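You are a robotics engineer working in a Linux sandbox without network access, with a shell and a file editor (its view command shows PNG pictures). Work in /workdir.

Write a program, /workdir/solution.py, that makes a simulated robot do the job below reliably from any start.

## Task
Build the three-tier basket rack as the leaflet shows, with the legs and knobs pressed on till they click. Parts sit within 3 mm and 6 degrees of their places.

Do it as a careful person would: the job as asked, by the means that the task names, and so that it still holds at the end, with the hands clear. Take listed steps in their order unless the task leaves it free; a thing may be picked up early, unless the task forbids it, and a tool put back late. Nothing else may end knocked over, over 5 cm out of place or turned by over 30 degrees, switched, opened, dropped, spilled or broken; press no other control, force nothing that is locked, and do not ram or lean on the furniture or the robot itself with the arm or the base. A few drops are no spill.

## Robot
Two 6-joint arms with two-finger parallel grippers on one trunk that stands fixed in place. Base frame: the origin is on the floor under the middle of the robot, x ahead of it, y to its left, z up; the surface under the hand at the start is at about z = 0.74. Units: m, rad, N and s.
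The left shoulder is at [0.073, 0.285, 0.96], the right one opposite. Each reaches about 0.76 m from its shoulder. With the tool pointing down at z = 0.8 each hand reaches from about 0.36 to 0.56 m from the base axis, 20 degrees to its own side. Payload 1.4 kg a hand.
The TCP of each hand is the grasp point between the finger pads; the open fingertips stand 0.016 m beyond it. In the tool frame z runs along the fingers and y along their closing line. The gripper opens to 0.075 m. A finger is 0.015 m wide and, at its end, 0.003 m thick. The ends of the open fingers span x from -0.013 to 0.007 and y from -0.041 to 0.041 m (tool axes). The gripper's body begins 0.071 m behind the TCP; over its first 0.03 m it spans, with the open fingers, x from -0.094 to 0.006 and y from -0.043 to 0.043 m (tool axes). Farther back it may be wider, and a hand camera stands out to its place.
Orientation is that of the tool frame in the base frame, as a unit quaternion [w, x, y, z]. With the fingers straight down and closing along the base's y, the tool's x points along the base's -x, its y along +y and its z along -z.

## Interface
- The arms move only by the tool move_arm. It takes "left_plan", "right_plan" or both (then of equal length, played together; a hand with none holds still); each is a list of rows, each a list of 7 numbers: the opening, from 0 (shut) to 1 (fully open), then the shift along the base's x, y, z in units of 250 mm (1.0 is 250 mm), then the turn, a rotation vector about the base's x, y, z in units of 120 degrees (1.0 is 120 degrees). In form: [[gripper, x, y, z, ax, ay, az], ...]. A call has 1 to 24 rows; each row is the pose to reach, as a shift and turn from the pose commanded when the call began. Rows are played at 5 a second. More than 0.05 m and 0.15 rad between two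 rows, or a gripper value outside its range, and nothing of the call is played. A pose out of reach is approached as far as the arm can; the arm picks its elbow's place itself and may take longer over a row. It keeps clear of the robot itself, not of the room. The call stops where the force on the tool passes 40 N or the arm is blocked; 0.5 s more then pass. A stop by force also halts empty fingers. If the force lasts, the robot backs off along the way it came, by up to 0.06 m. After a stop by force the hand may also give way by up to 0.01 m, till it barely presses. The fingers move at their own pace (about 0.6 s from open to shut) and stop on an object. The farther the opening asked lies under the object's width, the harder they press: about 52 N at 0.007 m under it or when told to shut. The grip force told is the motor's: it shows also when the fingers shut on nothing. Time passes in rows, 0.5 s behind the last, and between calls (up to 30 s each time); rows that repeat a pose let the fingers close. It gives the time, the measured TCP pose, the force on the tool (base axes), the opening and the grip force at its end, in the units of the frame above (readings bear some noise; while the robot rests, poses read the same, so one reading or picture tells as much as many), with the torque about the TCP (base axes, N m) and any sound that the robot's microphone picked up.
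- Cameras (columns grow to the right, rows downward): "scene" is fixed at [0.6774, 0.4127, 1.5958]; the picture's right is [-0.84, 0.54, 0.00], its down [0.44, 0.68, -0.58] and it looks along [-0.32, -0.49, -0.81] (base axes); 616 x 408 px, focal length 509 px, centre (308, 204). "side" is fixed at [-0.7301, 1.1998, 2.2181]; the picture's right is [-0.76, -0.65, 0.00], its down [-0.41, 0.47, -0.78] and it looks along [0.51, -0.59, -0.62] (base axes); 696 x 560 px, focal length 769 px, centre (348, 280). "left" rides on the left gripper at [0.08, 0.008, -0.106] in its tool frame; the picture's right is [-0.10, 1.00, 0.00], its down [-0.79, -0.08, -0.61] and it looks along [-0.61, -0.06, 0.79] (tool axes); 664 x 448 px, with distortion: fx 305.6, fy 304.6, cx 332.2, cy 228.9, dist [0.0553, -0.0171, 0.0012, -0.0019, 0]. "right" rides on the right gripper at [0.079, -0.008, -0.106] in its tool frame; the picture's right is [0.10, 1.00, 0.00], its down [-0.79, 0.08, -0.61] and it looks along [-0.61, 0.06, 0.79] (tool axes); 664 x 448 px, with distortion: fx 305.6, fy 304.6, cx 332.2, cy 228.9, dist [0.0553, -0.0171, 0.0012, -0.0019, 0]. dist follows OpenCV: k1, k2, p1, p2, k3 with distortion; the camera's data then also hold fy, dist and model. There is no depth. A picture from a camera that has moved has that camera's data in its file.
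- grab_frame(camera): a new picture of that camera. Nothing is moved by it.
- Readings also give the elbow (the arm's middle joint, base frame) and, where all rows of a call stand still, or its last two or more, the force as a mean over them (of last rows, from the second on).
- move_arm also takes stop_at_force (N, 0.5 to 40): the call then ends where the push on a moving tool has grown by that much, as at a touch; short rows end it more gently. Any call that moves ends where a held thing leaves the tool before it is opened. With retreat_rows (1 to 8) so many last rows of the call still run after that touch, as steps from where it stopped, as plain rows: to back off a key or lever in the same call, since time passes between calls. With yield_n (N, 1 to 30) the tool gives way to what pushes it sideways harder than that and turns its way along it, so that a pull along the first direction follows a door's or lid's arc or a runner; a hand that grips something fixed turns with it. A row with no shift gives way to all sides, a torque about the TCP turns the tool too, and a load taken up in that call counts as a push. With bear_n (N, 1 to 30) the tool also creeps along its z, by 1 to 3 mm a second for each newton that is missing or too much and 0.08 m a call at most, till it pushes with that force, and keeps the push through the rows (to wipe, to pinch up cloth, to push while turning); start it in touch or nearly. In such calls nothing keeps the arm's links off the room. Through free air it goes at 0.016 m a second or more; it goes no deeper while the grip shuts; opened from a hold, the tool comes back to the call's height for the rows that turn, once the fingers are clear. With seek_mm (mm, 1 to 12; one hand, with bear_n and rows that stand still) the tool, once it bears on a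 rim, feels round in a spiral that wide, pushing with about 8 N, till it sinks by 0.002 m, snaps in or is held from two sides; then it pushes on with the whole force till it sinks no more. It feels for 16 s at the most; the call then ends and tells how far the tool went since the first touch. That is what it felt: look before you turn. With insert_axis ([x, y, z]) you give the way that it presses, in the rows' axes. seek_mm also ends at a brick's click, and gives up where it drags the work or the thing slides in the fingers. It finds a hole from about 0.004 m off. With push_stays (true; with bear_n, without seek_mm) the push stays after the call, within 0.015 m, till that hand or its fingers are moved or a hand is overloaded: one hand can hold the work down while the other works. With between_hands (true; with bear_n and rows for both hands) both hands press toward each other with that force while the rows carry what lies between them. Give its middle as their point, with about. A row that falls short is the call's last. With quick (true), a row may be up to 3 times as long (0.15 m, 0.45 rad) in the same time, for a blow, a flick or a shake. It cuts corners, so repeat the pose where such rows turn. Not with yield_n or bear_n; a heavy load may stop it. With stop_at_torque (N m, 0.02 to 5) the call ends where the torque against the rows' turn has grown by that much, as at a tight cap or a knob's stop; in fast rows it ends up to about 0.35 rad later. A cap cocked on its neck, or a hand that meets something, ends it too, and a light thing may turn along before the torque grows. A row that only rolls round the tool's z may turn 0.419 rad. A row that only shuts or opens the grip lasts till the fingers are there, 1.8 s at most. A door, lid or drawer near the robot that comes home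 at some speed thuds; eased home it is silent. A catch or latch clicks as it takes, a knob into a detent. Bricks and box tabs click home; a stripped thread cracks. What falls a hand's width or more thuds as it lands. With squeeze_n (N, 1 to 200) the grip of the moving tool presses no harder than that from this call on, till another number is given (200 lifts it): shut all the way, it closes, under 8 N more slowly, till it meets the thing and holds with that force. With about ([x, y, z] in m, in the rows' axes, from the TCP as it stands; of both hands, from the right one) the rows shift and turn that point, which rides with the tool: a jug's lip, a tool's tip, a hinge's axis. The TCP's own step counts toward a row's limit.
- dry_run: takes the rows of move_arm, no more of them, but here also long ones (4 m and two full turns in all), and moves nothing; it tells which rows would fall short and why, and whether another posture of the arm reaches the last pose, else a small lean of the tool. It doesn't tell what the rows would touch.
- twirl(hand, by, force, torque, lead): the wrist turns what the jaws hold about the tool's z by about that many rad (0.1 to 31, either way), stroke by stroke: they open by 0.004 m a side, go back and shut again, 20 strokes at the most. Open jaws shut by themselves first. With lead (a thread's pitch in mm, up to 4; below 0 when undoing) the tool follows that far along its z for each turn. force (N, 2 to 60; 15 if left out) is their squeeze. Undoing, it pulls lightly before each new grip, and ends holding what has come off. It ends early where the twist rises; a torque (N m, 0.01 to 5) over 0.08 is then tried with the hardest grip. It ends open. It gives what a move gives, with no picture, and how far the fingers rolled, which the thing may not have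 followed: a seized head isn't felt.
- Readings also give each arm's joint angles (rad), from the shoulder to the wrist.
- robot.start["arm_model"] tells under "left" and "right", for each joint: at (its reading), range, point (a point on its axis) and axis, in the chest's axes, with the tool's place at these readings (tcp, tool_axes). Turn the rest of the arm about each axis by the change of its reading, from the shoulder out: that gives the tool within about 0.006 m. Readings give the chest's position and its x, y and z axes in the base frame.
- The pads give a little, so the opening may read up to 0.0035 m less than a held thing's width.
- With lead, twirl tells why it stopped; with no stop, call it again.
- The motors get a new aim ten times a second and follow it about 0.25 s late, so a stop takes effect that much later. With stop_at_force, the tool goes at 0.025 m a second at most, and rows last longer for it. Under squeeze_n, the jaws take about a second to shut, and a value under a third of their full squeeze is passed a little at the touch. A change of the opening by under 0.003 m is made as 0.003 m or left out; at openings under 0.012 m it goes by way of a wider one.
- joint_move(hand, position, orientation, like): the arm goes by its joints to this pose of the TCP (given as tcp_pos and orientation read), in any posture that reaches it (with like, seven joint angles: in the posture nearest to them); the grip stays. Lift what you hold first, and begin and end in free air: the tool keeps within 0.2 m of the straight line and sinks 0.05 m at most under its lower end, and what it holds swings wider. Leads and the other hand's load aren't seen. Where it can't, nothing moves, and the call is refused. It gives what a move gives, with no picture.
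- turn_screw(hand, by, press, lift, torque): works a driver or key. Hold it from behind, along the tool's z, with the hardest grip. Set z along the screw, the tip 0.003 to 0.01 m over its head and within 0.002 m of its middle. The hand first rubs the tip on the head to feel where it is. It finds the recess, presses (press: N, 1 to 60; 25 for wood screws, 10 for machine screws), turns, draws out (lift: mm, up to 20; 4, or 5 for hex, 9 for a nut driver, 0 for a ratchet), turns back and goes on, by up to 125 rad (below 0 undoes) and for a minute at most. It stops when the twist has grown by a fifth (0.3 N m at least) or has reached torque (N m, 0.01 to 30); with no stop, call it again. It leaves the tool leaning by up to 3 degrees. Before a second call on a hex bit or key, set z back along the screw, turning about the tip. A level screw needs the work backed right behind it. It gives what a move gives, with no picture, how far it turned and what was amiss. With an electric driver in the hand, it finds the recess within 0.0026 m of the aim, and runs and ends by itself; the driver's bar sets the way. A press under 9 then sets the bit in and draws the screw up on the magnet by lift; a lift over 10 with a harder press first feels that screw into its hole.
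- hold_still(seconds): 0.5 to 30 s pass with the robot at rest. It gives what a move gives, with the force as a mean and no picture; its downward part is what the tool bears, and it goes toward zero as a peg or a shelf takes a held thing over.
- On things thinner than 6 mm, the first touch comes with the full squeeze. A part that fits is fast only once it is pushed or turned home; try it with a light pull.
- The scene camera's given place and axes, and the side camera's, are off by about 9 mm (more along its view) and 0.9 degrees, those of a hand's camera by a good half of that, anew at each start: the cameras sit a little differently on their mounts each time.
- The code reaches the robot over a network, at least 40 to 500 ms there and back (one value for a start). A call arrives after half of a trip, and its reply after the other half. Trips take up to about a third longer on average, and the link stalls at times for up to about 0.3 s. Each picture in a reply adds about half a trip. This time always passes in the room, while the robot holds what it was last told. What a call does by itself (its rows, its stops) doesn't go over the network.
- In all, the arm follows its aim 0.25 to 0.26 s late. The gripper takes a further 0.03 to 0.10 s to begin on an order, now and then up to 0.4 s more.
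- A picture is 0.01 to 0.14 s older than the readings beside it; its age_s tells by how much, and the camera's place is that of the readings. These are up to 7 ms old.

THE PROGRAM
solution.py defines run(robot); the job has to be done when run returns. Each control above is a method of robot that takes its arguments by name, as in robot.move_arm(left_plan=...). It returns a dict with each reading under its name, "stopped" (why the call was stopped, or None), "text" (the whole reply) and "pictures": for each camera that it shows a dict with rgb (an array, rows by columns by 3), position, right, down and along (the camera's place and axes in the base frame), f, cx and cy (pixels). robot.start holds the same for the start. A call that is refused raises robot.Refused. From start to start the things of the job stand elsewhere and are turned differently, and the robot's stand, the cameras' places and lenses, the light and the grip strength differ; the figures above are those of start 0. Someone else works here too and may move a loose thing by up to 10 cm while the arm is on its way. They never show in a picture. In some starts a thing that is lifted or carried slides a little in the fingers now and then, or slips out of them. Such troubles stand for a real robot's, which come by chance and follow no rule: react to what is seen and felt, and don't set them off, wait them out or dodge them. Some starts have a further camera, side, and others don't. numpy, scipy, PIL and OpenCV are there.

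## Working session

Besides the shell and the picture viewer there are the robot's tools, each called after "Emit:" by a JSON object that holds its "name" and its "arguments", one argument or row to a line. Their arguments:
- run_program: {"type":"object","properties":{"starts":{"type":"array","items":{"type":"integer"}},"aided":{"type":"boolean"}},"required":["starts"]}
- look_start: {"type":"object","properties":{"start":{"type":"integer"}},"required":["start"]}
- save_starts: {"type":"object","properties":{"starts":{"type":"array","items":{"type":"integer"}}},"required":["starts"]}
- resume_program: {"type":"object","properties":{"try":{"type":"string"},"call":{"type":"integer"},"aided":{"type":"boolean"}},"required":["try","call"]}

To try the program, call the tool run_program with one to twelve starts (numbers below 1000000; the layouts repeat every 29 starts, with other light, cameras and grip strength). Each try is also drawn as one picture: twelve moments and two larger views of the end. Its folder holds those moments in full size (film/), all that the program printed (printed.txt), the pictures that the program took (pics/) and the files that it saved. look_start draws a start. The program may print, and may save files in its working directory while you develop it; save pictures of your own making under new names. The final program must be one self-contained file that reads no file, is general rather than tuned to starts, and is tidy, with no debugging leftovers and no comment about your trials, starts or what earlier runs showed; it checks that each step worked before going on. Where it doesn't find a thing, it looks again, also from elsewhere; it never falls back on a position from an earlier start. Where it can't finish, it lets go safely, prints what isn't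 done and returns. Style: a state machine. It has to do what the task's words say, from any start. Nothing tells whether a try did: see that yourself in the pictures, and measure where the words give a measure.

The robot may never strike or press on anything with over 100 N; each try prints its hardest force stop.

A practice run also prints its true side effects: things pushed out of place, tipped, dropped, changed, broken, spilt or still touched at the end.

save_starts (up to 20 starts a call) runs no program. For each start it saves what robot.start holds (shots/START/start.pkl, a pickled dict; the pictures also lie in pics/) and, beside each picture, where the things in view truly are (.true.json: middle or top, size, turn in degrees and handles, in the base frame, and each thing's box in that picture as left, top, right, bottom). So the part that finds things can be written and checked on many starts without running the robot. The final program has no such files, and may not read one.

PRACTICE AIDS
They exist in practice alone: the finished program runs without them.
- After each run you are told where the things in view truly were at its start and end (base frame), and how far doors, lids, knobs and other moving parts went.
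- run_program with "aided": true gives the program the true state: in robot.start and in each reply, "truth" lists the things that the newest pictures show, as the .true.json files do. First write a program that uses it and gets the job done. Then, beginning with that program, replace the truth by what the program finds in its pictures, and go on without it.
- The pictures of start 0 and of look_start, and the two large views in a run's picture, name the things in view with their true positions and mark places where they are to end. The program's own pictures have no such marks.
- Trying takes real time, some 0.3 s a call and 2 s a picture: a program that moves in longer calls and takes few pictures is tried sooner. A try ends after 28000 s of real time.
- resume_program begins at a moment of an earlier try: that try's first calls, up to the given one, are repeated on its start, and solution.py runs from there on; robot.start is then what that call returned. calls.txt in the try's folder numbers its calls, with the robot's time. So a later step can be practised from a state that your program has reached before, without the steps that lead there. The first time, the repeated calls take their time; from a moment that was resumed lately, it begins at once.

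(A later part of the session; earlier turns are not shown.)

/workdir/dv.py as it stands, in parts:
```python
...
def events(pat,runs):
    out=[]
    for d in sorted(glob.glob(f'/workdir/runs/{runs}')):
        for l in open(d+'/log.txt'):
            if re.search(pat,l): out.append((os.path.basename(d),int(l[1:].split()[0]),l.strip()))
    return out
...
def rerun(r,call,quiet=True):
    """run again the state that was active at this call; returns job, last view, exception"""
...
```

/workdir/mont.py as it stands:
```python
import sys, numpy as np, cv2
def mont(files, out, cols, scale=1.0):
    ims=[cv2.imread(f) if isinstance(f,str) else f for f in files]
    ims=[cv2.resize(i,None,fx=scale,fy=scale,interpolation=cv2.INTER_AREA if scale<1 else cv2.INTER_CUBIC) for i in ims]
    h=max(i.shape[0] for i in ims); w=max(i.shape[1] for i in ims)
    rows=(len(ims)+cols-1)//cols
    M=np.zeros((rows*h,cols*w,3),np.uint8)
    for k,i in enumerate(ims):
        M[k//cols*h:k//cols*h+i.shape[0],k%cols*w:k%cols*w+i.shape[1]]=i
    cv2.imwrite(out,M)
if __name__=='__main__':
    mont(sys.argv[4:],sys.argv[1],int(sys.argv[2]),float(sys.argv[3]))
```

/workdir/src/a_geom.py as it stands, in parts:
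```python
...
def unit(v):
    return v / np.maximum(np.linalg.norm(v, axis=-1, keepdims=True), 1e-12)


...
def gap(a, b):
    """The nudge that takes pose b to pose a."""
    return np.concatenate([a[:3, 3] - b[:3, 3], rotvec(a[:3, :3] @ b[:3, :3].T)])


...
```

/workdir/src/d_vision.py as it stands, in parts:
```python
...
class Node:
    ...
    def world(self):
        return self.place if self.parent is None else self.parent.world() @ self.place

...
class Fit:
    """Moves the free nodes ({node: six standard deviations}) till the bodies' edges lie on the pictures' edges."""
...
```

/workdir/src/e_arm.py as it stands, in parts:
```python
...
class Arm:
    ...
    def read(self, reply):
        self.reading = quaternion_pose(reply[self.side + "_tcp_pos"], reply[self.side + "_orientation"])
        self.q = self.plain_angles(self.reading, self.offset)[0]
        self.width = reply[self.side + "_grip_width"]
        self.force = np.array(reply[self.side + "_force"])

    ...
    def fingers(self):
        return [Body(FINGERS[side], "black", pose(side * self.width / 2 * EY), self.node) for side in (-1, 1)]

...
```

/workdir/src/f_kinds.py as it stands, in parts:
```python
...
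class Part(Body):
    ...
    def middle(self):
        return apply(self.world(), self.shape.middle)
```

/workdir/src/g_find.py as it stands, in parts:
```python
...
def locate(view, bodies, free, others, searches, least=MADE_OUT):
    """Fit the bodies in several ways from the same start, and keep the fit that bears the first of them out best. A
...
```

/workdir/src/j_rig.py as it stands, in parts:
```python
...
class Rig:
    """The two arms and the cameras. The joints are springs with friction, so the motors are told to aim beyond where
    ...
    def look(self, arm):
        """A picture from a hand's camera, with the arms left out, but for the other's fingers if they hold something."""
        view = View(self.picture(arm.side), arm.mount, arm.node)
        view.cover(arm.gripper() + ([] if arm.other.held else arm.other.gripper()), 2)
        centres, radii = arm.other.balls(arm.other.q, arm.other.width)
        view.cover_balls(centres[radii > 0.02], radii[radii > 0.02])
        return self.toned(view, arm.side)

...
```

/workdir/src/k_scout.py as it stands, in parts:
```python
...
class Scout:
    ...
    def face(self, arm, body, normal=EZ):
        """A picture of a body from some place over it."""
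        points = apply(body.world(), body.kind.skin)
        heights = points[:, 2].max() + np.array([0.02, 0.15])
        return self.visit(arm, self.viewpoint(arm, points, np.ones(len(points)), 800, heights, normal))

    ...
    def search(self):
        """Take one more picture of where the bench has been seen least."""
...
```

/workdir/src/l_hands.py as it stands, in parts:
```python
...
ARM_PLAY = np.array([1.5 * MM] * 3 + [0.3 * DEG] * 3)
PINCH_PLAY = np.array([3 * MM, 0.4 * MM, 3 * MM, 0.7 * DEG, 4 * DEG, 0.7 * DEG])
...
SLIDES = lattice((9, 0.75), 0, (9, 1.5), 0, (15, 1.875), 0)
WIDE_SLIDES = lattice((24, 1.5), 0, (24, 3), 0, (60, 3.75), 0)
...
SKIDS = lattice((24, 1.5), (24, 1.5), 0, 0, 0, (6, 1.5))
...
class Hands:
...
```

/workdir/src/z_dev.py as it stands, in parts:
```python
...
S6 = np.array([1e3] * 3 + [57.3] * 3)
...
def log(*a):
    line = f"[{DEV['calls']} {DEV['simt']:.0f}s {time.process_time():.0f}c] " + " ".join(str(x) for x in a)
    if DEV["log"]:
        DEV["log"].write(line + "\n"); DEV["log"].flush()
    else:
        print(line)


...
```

View /workdir/tmp/a.png

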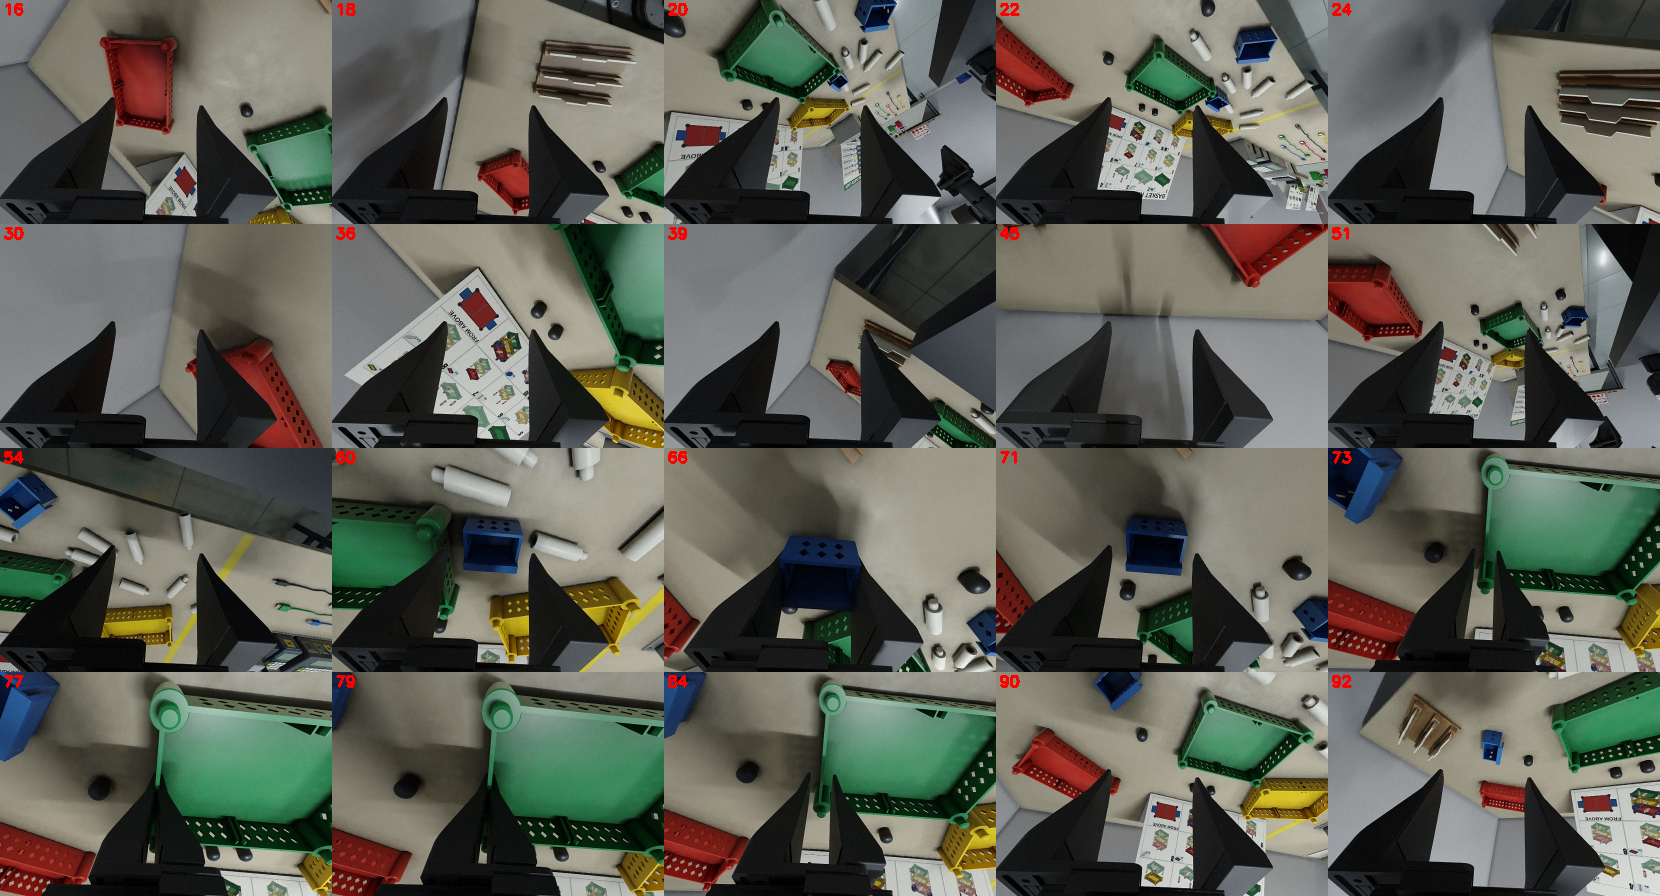

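```bash
cd /workdir; sed -n '/^class Part/,$p' src/f_kinds.py; cat src/j_rig.py; cat ed.py
```

```text
class Part(Body):
    """A thing of the kit that has been found."""

    def __init__(self, kind, colour, place, parent=None):
        super().__init__(kind.shape, colour, place, parent)
        self.kind = kind
        self.built = False
        self.score = self.credits = 0.0
        self.moves = 0
        self.distance = 1.0
        self.contents = [Part(DIVIDER, "white", pose((0, y * MM, 8 * MM)), self) for y in (-36, 0, 36) if kind is HOLDER]

    def credit(self, score):
        self.credits += max(score - 0.7, 0)

    def trust(self):
        """How sure it is that the part is there, from all the pictures that bore it out."""
        return 9.0 if self.built else self.parent.trust() if isinstance(self.parent, Part) else self.credits

    def middle(self):
        return apply(self.world(), self.shape.middle)


# ---------------------------------------------------------------- talking to the robot

SHAKE = np.array([9, 25, -22, 24, 16, 14]) * 1e-3


class Trouble(Exception):
    """A step didn't go as planned."""


class Lost(Trouble):
    """The rack isn't where it was."""


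class Stopped(Trouble):
    """A move ended early."""


class Slipped(Trouble):
    """A part has left the fingers."""
    arm = part = None


class Rig:
    """The two arms and the cameras. The joints are springs with friction, so the motors are told to aim beyond where
    a joint should go, and are shaken to rest where it must be exact."""

    def __init__(self, robot):
        self.robot = robot
        self.arms = [Arm(side, robot.start) for side in ("left", "right")]
        self.cameras = {}
        self.tables = {}
        self.clicks = 0
        for arm, other in zip(self.arms, self.arms[::-1]):
            arm.other = other
            picture = robot.start["pictures"][arm.side]
            view = View(picture, inv(arm.reading) @ camera_pose(picture), arm.node)
            Fit([view], {view: [4.5 * MM] * 3 + [0.006] * 3}, arm.fingers(), reach=30)
            arm.mount = view.place

    def play(self, arm, aims, opening=None):
        """Have the motors aim at these angles, one after the other."""
        arm.opening = min(arm.opening if opening is None else opening, OPEN)
        rows = self.rows(arm, np.clip(aims, arm.limits[:, 0] + 0.015, arm.limits[:, 1] - 0.015))
        while rows:
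            start = arm.commanded(arm.aim)
            steps = [gap(tool, start) for tool in arm.commanded(np.array(rows[:24]))]
            steps = list(itertools.takewhile(lambda step: np.linalg.norm(step[3:]) < 2.0, steps))
            plan = [[float(x) for x in (arm.opening / OPEN, *step[:3] / 0.25, *step[3:] / (120 * DEG))] for step in steps]
            try:
                reply = self.robot.move_arm(**{arm.side + "_plan": plan})
            except self.robot.Refused as refusal:
                raise Trouble(f"a move was refused: {refusal}")
            short = re.search(r"out of reach\D*(\d+)", reply["text"])
            played = max(int(short[1]), 1) if short else len(plan)
            arm.aim, rows = rows[played - 1], rows[played:]
            self.hear(reply)
            if reply["stopped"] or short:
                arm.aim, arm.adrift = arm.q, True
                rows = self.rows(arm, rows)
            self.feel()
            if reply["stopped"]:
                raise Stopped(f"the {arm.side} arm was stopped: {reply['stopped']}")

    @staticmethod
    def rows(arm, aims):
        """These aims, with more between them wherever a step would be too long for a row."""
        rows, ahead = [arm.aim], list(aims)[::-1]
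        while ahead:
            step = gap(arm.commanded(ahead[-1]), arm.commanded(rows[-1]))
            if np.linalg.norm(step[:3]) < 0.048 and np.linalg.norm(step[3:]) < 0.145:
                rows.append(ahead.pop())
            else:
                ahead.append((rows[-1] + ahead[-1]) / 2)
        return rows[1:]

    def feel(self):
        """Check that each hand still has what it took."""
        for arm in self.arms:
            if arm.held and arm.width < 0.4 * arm.grasp.width:
                slip = Slipped(f"the {arm.held.kind.name} has slipped out of the {arm.side} hand")
                slip.arm, slip.part, arm.held, arm.sag = arm, arm.held, None, SAG
                raise slip

    def hear(self, reply):
        for arm in self.arms:
            arm.read(reply)
            arm.update()
        self.clicks += sum(str(reply.get("heard")).count(sound) for sound in ("click", "snap"))

    @staticmethod
    def paced(arm, corners):
        """Angles along a path of corners, as far apart as the rows may be, with a soft start and end."""
        path = [corners[0]]
        for a, b in zip(corners, corners[1:]):
            tools = arm.commanded(np.linspace(a, b, 7))
            steps = np.array([gap(*pair) for pair in zip(tools, tools[1:])])
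            rows = 6 * max(np.linalg.norm(steps[:, :3], axis=1).max() / 0.04, np.linalg.norm(steps[:, 3:], axis=1).max() / 0.13)
            path += list(np.linspace(a, b, int(rows) + 2)[1:])
        if length_of(path[-2:]) > 0.035:
            path.insert(-1, 0.3 * path[-2] + 0.7 * path[-1])
        if length_of(path[:2]) > 0.035 and arm.held:
            path.insert(1, 0.7 * path[0] + 0.3 * path[1])

    def draw(self, arm, path, opening, shake):
        """Draw the joints along a path against their friction; with shake, end by shaking them to rest."""
        aims, lead = [], np.zeros(6)
        for q, step in zip(path[1:], np.diff(path, axis=0)):
            way = np.clip(step / 0.003, -1, 1)
            lead = way + (1 - np.abs(way)) * lead
            aims.append(q + lead * arm.friction(q))
        swing = SHAKE + arm.friction(path[-1]) - FRICTION
        aims += [path[-1] + swing * size * (-1) ** k for k, size in enumerate(np.arange(shake, 0.01, -0.125))]
        self.play(arm, np.array(aims + [path[-1]] * (shake > 0)) - arm.sag, opening)

    def move(self, arm, corners, opening=None, shake=0.0):
        """Go along a path of corners. If the arm is stopped, it goes back a little along the way it came."""
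        path = self.paced(arm, [arm.q] + list(corners))
        try:
            self.draw(arm, path, opening, shake)
        except Stopped:
            reached = np.linalg.norm((path - arm.q) * LEVERS, axis=1).argmin()
            way = [q for q in path[:reached + 1][::-1] if length_of([q, arm.q]) < 0.15]
            self.draw(arm, self.paced(arm, [arm.q] + way + [arm.q] * (not way)), None, 0.5)
            raise
        if arm.adrift and shake > 0.7 and not (arm.held and arm.held.kind is BASKET):
            arm.aim, arm.adrift = arm.q - arm.sag, False
        if shake >= 1:  # DEV
            log("  sag", (arm.q - arm.aim) * 1e3, "miss", arm.jacobian(arm.q)[:3] @ (arm.q - path[-1]) * 1e3)

    def push(self, arm, q, point, force, shake=0.0):
        """From these angles, push with a force at a point of the held part and ease off."""
        lean = arm.pushing(q, point, force)
        shares = [(0.3, 0), (0.65, 0), (1, 1), (1, -1), (1, 0.7), (1, -0.4), (0.5, 0), (0.2, 0), (0.04, 0), (0.04, 0)]
        self.play(arm, [q - arm.sag + lean * share + SHAKE * shake * size for share, size in shares])

    def grip(self, arm, opening):
        self.play(arm, [arm.aim] * 2, opening)

    def picture(self, camera):
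        return self.robot.grab_frame(camera=camera)["pictures"][camera]

    def toned(self, view, camera):
        colour = view.table_colour()
        if colour is not None:
            self.tables[camera] = colour.astype(np.float32)
        view.table = self.tables.get(camera, view.table)
        return view

    def look(self, arm):
        """A picture from a hand's camera, with the arms left out, but for the other's fingers if they hold something."""
        view = View(self.picture(arm.side), arm.mount, arm.node)
        view.cover(arm.gripper() + ([] if arm.other.held else arm.other.gripper()), 2)
        centres, radii = arm.other.balls(arm.other.q, arm.other.width)
        view.cover_balls(centres[radii > 0.02], radii[radii > 0.02])
        return self.toned(view, arm.side)

    def overlook(self, camera):
        """A picture from a fixed camera, with the arms left out."""
        picture = self.picture(camera)
        view = View(picture, self.cameras.setdefault(camera, camera_pose(picture)))
        for arm in self.arms:
            centres, radii = arm.balls(arm.q, arm.width)
            view.cover_balls(centres, radii + 0.015)
        return self.toned(view, camera)


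class Mover:
    """Moves an arm through free air, with the other one out of its way."""

    def __init__(self, rig, planner):
        self.rig, self.planner = rig, planner

    def reach(self, arm, q, opening=None, skip=(), shake=0.0):
        """Go to these angles by any free way, and say whether there was one."""
        if not arm.other.held and q is not arm.parking:
            self.park(arm.other)
        corners = self.planner.route(arm, q, arm.width if opening is None else max(opening, arm.width), skip)
        if corners:
            self.rig.move(arm, corners[1:], opening, shake)
        return bool(corners)

    def travel(self, arm, q, opening=None, skip=(), shake=0.0):
        if not self.reach(arm, q, opening, skip, shake):
            raise Trouble(f"the {arm.side} arm finds no free way")

    def park(self, arm):
        if length_of([arm.q, arm.parking]) > 0.08:
            self.travel(arm, arm.parking)

    def glide(self, arm, *tools, shake=0.0, step=10 * MM):
        """Take the tool in straight lines through poses nearby."""
        path = []
        for start, end in zip((arm.node.place,) + tools, tools):
            way = gap(end, start)
            count = int(np.linalg.norm(way * [1, 1, 1, 0.1, 0.1, 0.1]) / step) + 1
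            path += [arm.angles(nudge(start, way * (k + 1) / count)) for k in range(count)]
        self.rig.move(arm, path, shake=shake)
def sub(f,a,b,n=1):
    f='/workdir/src/'+f if not f.startswith('/') else f
    import glob
    f=glob.glob(f+'*')[0] if not f.endswith('.py') else f
    s=open(f).read(); assert a in s,(f,a); assert n==0 or s.count(a)==1,(f,a,s.count(a)); open(f,'w').write(s.replace(a,b))
def between(f,a,b,new):
    import glob
    f=glob.glob('/workdir/src/'+f+'*')[0]
    s=open(f).read(); assert s.count(a)==1,(f,a,s.count(a)); i=s.index(a); j=s.index(b,i+1) if b else len(s); open(f,'w').write(s[:i]+new+s[j:])
```

```bash
cd /workdir; cat > t31.py <<'E'
import glob,re,numpy as np
for d in sorted(glob.glob('runs/02[0-4]*')):
    kind=None;out=[]
    for l in open(d+'/log.txt'):
        if 'PLAN' in l: kind=l.split()[5] if len(l.split())>5 else ''; 
        if kind=='divider':
            m=re.search(r'(down|seen) \[([^\]]*)\]',l)
            if m: v=np.array(m[2].split(),float); out.append(f"{m[1][0]}{v[2]:.0f}")
            if 'CHECK' in l: out.append('|')
    if out: print(d[5:],' '.join(out))
E
python3 t31.py
```

```text
023_start17 d-0 s1 |
023_start18 d0 s1 | d-1 s-1 | d3 s-0 |
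023_start20 d0 s1 | d2 s1 | d3 s-1 |
023_start23 d27 s28 d32 s34 d1 s3 | d2 s2 |
023_start24 d1 s1 | d-1 s-0 | d-0 s-0 |
023_start3 d2 s-0 | d0 s-1 | d1 s0 |
023_start5 d-0 s-0 | d0 s0 | d2 s2 |
024_start30 d1 s-1 | d0 s-0 |
024_start31 d0 s1 | d1 s1 | d1 s-0 |
024_start33 d2 s1 | d1 s-1 | d1 s1 |
024_start35 d1 s-0 | d2 s-3 | d2 s2 |
024_start36 d-0 s-0 | d2 s2 | d2 s1 |
024_start37 d-0 s-0 | d-0 s-2 | d1 s0 |
024_start39 d-0 s-0 | d1 s2 | d2 s2 |
024_start42 d2 s2 | d-1 s-0 | d0 s-0 |
024_start43 d2 s-2 | d2 s-1 |
024_start46 d24 s28 d17 s19 d17 s19 d17 s20 d20 s21 d26 s21 d24 s27 d7 s8 d7 s8 d26 s31 d15 s17 d6 s7 d10 s11
024_start52 d23 s15 d-1 s-2 | d1 s-2 |
024_start53 d-0 s1 | d31 s0 | d1 s1 |
```

```bash
cd /workdir; ls runs/026_start1/dev | grep "^v" | tr '\n' ' '; python3 -c "
import cv2,numpy as np,glob
fs=[glob.glob(f'runs/026_start{s}/dev/v{c:04d}_*.jpg')[-1] for s,c in [(1,94),(1,98),(1,167),(2,111)]]
ims=[cv2.imread(f) for f in fs]
cv2.imwrite('tmp/a.png',np.vstack([np.hstack(ims[:2]),np.hstack(ims[2:])]))"
```

```text
v0034_1.jpg v0045_2.jpg v0048_3.jpg v0059_4.jpg v0061_5.jpg v0072_6.jpg v0074_7.jpg v0080_8.jpg v0082_9.jpg v0089_10.jpg v0091_11.jpg v0094_12.jpg v0096_13.jpg v0098_14.jpg v0104_15.jpg v0106_16.jpg v0113_17.jpg v0115_18.jpg v0117_19.jpg v0119_20.jpg v0126_21.jpg v0128_22.jpg v0131_23.jpg v0139_24.jpg v0143_25.jpg v0149_26.jpg v0151_27.jpg v0153_28.jpg v0160_29.jpg v0162_30.jpg v0167_31.jpg v0170_32.jpg v0172_33.jpg v0174_34.jpg v0179_35.jpg v0182_36.jpg 
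```

View /workdir/tmp/a.png

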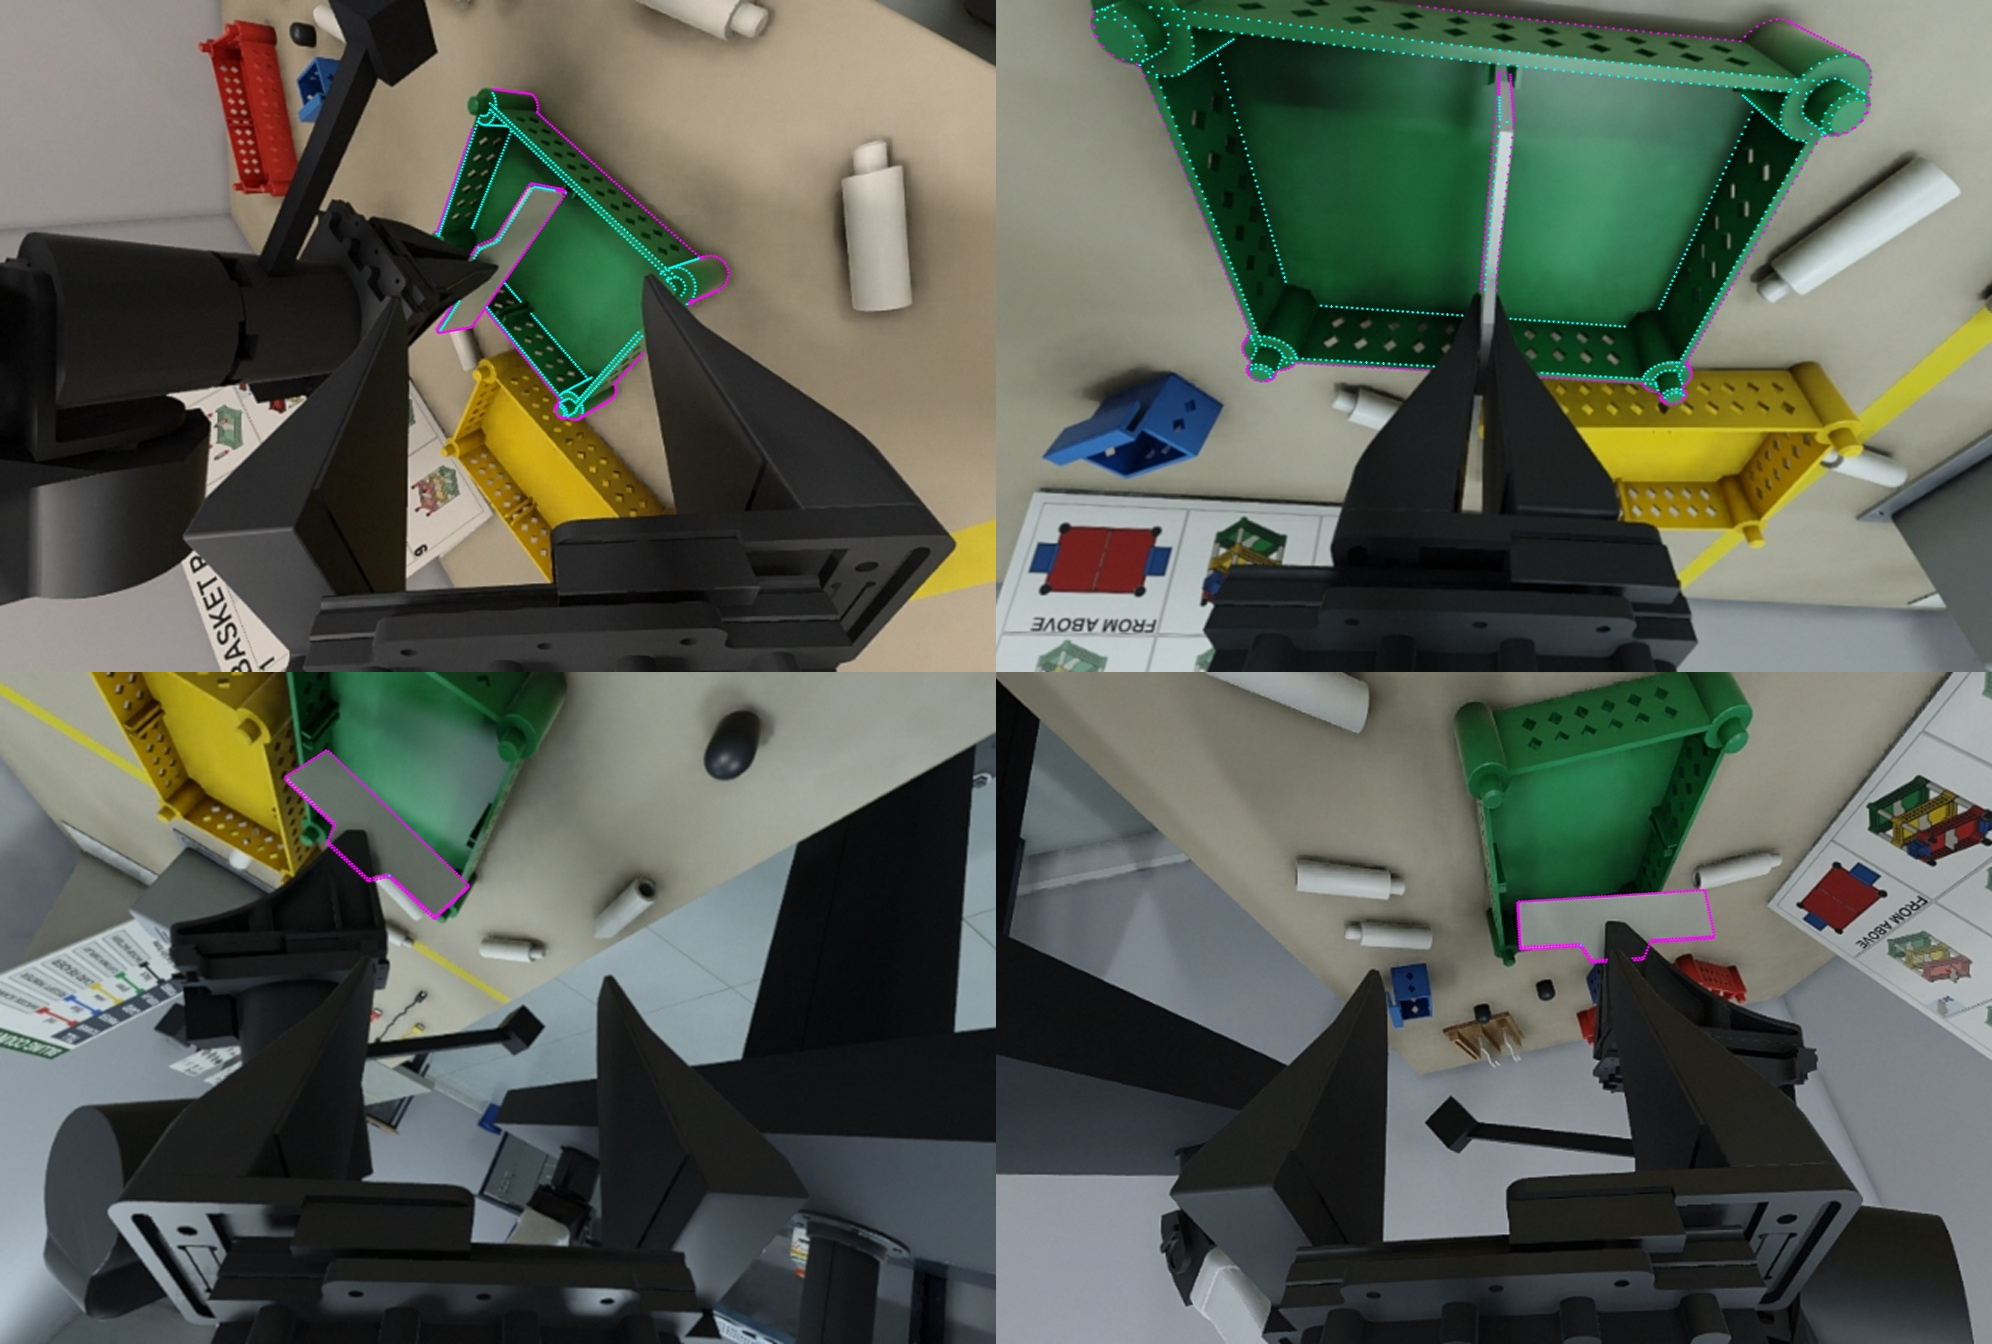

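```bash
cd /workdir; cat > t32.py <<'E'
exec(open('dv.py').read())
import re
for s,c in [(2,111),(4,116),(6,113),(10,91),(1,94),(7,198)]:
    r=f'026_start{s}'
    spo=events('SPOILT',r)[0][2].split('SPOILT')[1]
    out={}
    la=Hands.look_across
    def spy(self,arm,seat):
        own=VIEWS[-1]; p0=arm.pinch.place
        view = self.scout.face(arm.other, arm.held, arm.held.world()[:3, 1])
        bodies, others = [arm.held, seat.parent.part], self.world.bodies() + arm.fingers()
        locate(view, bodies[1:], {view: 2 * ARM_PLAY}, others, (12, 3, SKIDS))
        seen=locate(view, bodies[:1], {arm.pinch: PINCH_PLAY}, others, (SLIDES, WIDE_SLIDES))
        print(s,'spoilt',spo,'edges',round(seen.edges,2),'facing',round(unit(arm.held.middle()-view.world()[:3,3])@arm.held.world()[:3,1],2)); print('   alone',np.round(gap(arm.pinch.place,p0)*S6,2))
        for k in range(2):
            Fit([view, own], {view: ARM_PLAY, arm.node: ARM_PLAY, arm.pinch: PINCH_PLAY}, bodies, others, reach=3)
            print('   joint',np.round(gap(arm.pinch.place,p0)*S6,2))
        raise SystemExit
    Hands.look_across=spy
    VIEWS=[]; look=Rig.look
    def lk(self,arm):
        v=look(self,arm)
        if arm.held: VIEWS.append(v)
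        return v
    Rig.look=lk
    job,views,err=rerun(r,c); Rig.look=look; Hands.look_across=la
    if err and str(err): print(err)
E
python3 t32.py
```

```text
2 spoilt  [6.31 0.   0.1  0.   7.7  0.  ] edges 0.85 facing -0.85
   alone [ 0.14  0.05 -0.08  0.02 -0.22 -0.24]
   joint [ 0.22  0.07 -0.02  0.03 -0.14 -0.09]
   joint [ 0.22  0.07 -0.02  0.03 -0.13 -0.09]
replay diverged at 106: move_arm vs grab_frame
6 spoilt  [ 6.63  0.    1.67  0.   -4.53  0.  ] edges 0.84 facing 0.66
   alone [ 0.22  0.03 -0.29 -0.28 -0.32 -0.02]
   joint [ 0.2   0.04 -0.2  -0.02 -0.51 -0.07]
   joint [ 0.26  0.06 -0.18  0.02 -0.56 -0.08]
replay diverged at 81: move_arm vs grab_frame
replay diverged at 84: move_arm vs grab_frame
7 spoilt  [-3.38  0.   -1.83  0.    6.29  0.  ] edges 0.83 facing 0.82
   alone [ 4.22  0.06  4.53  0.02  1.08 -0.05]
   joint [3.75 0.35 4.11 0.26 1.15 0.01]
   joint [ 3.77  0.38  4.1   0.29  1.12 -0.03]
```

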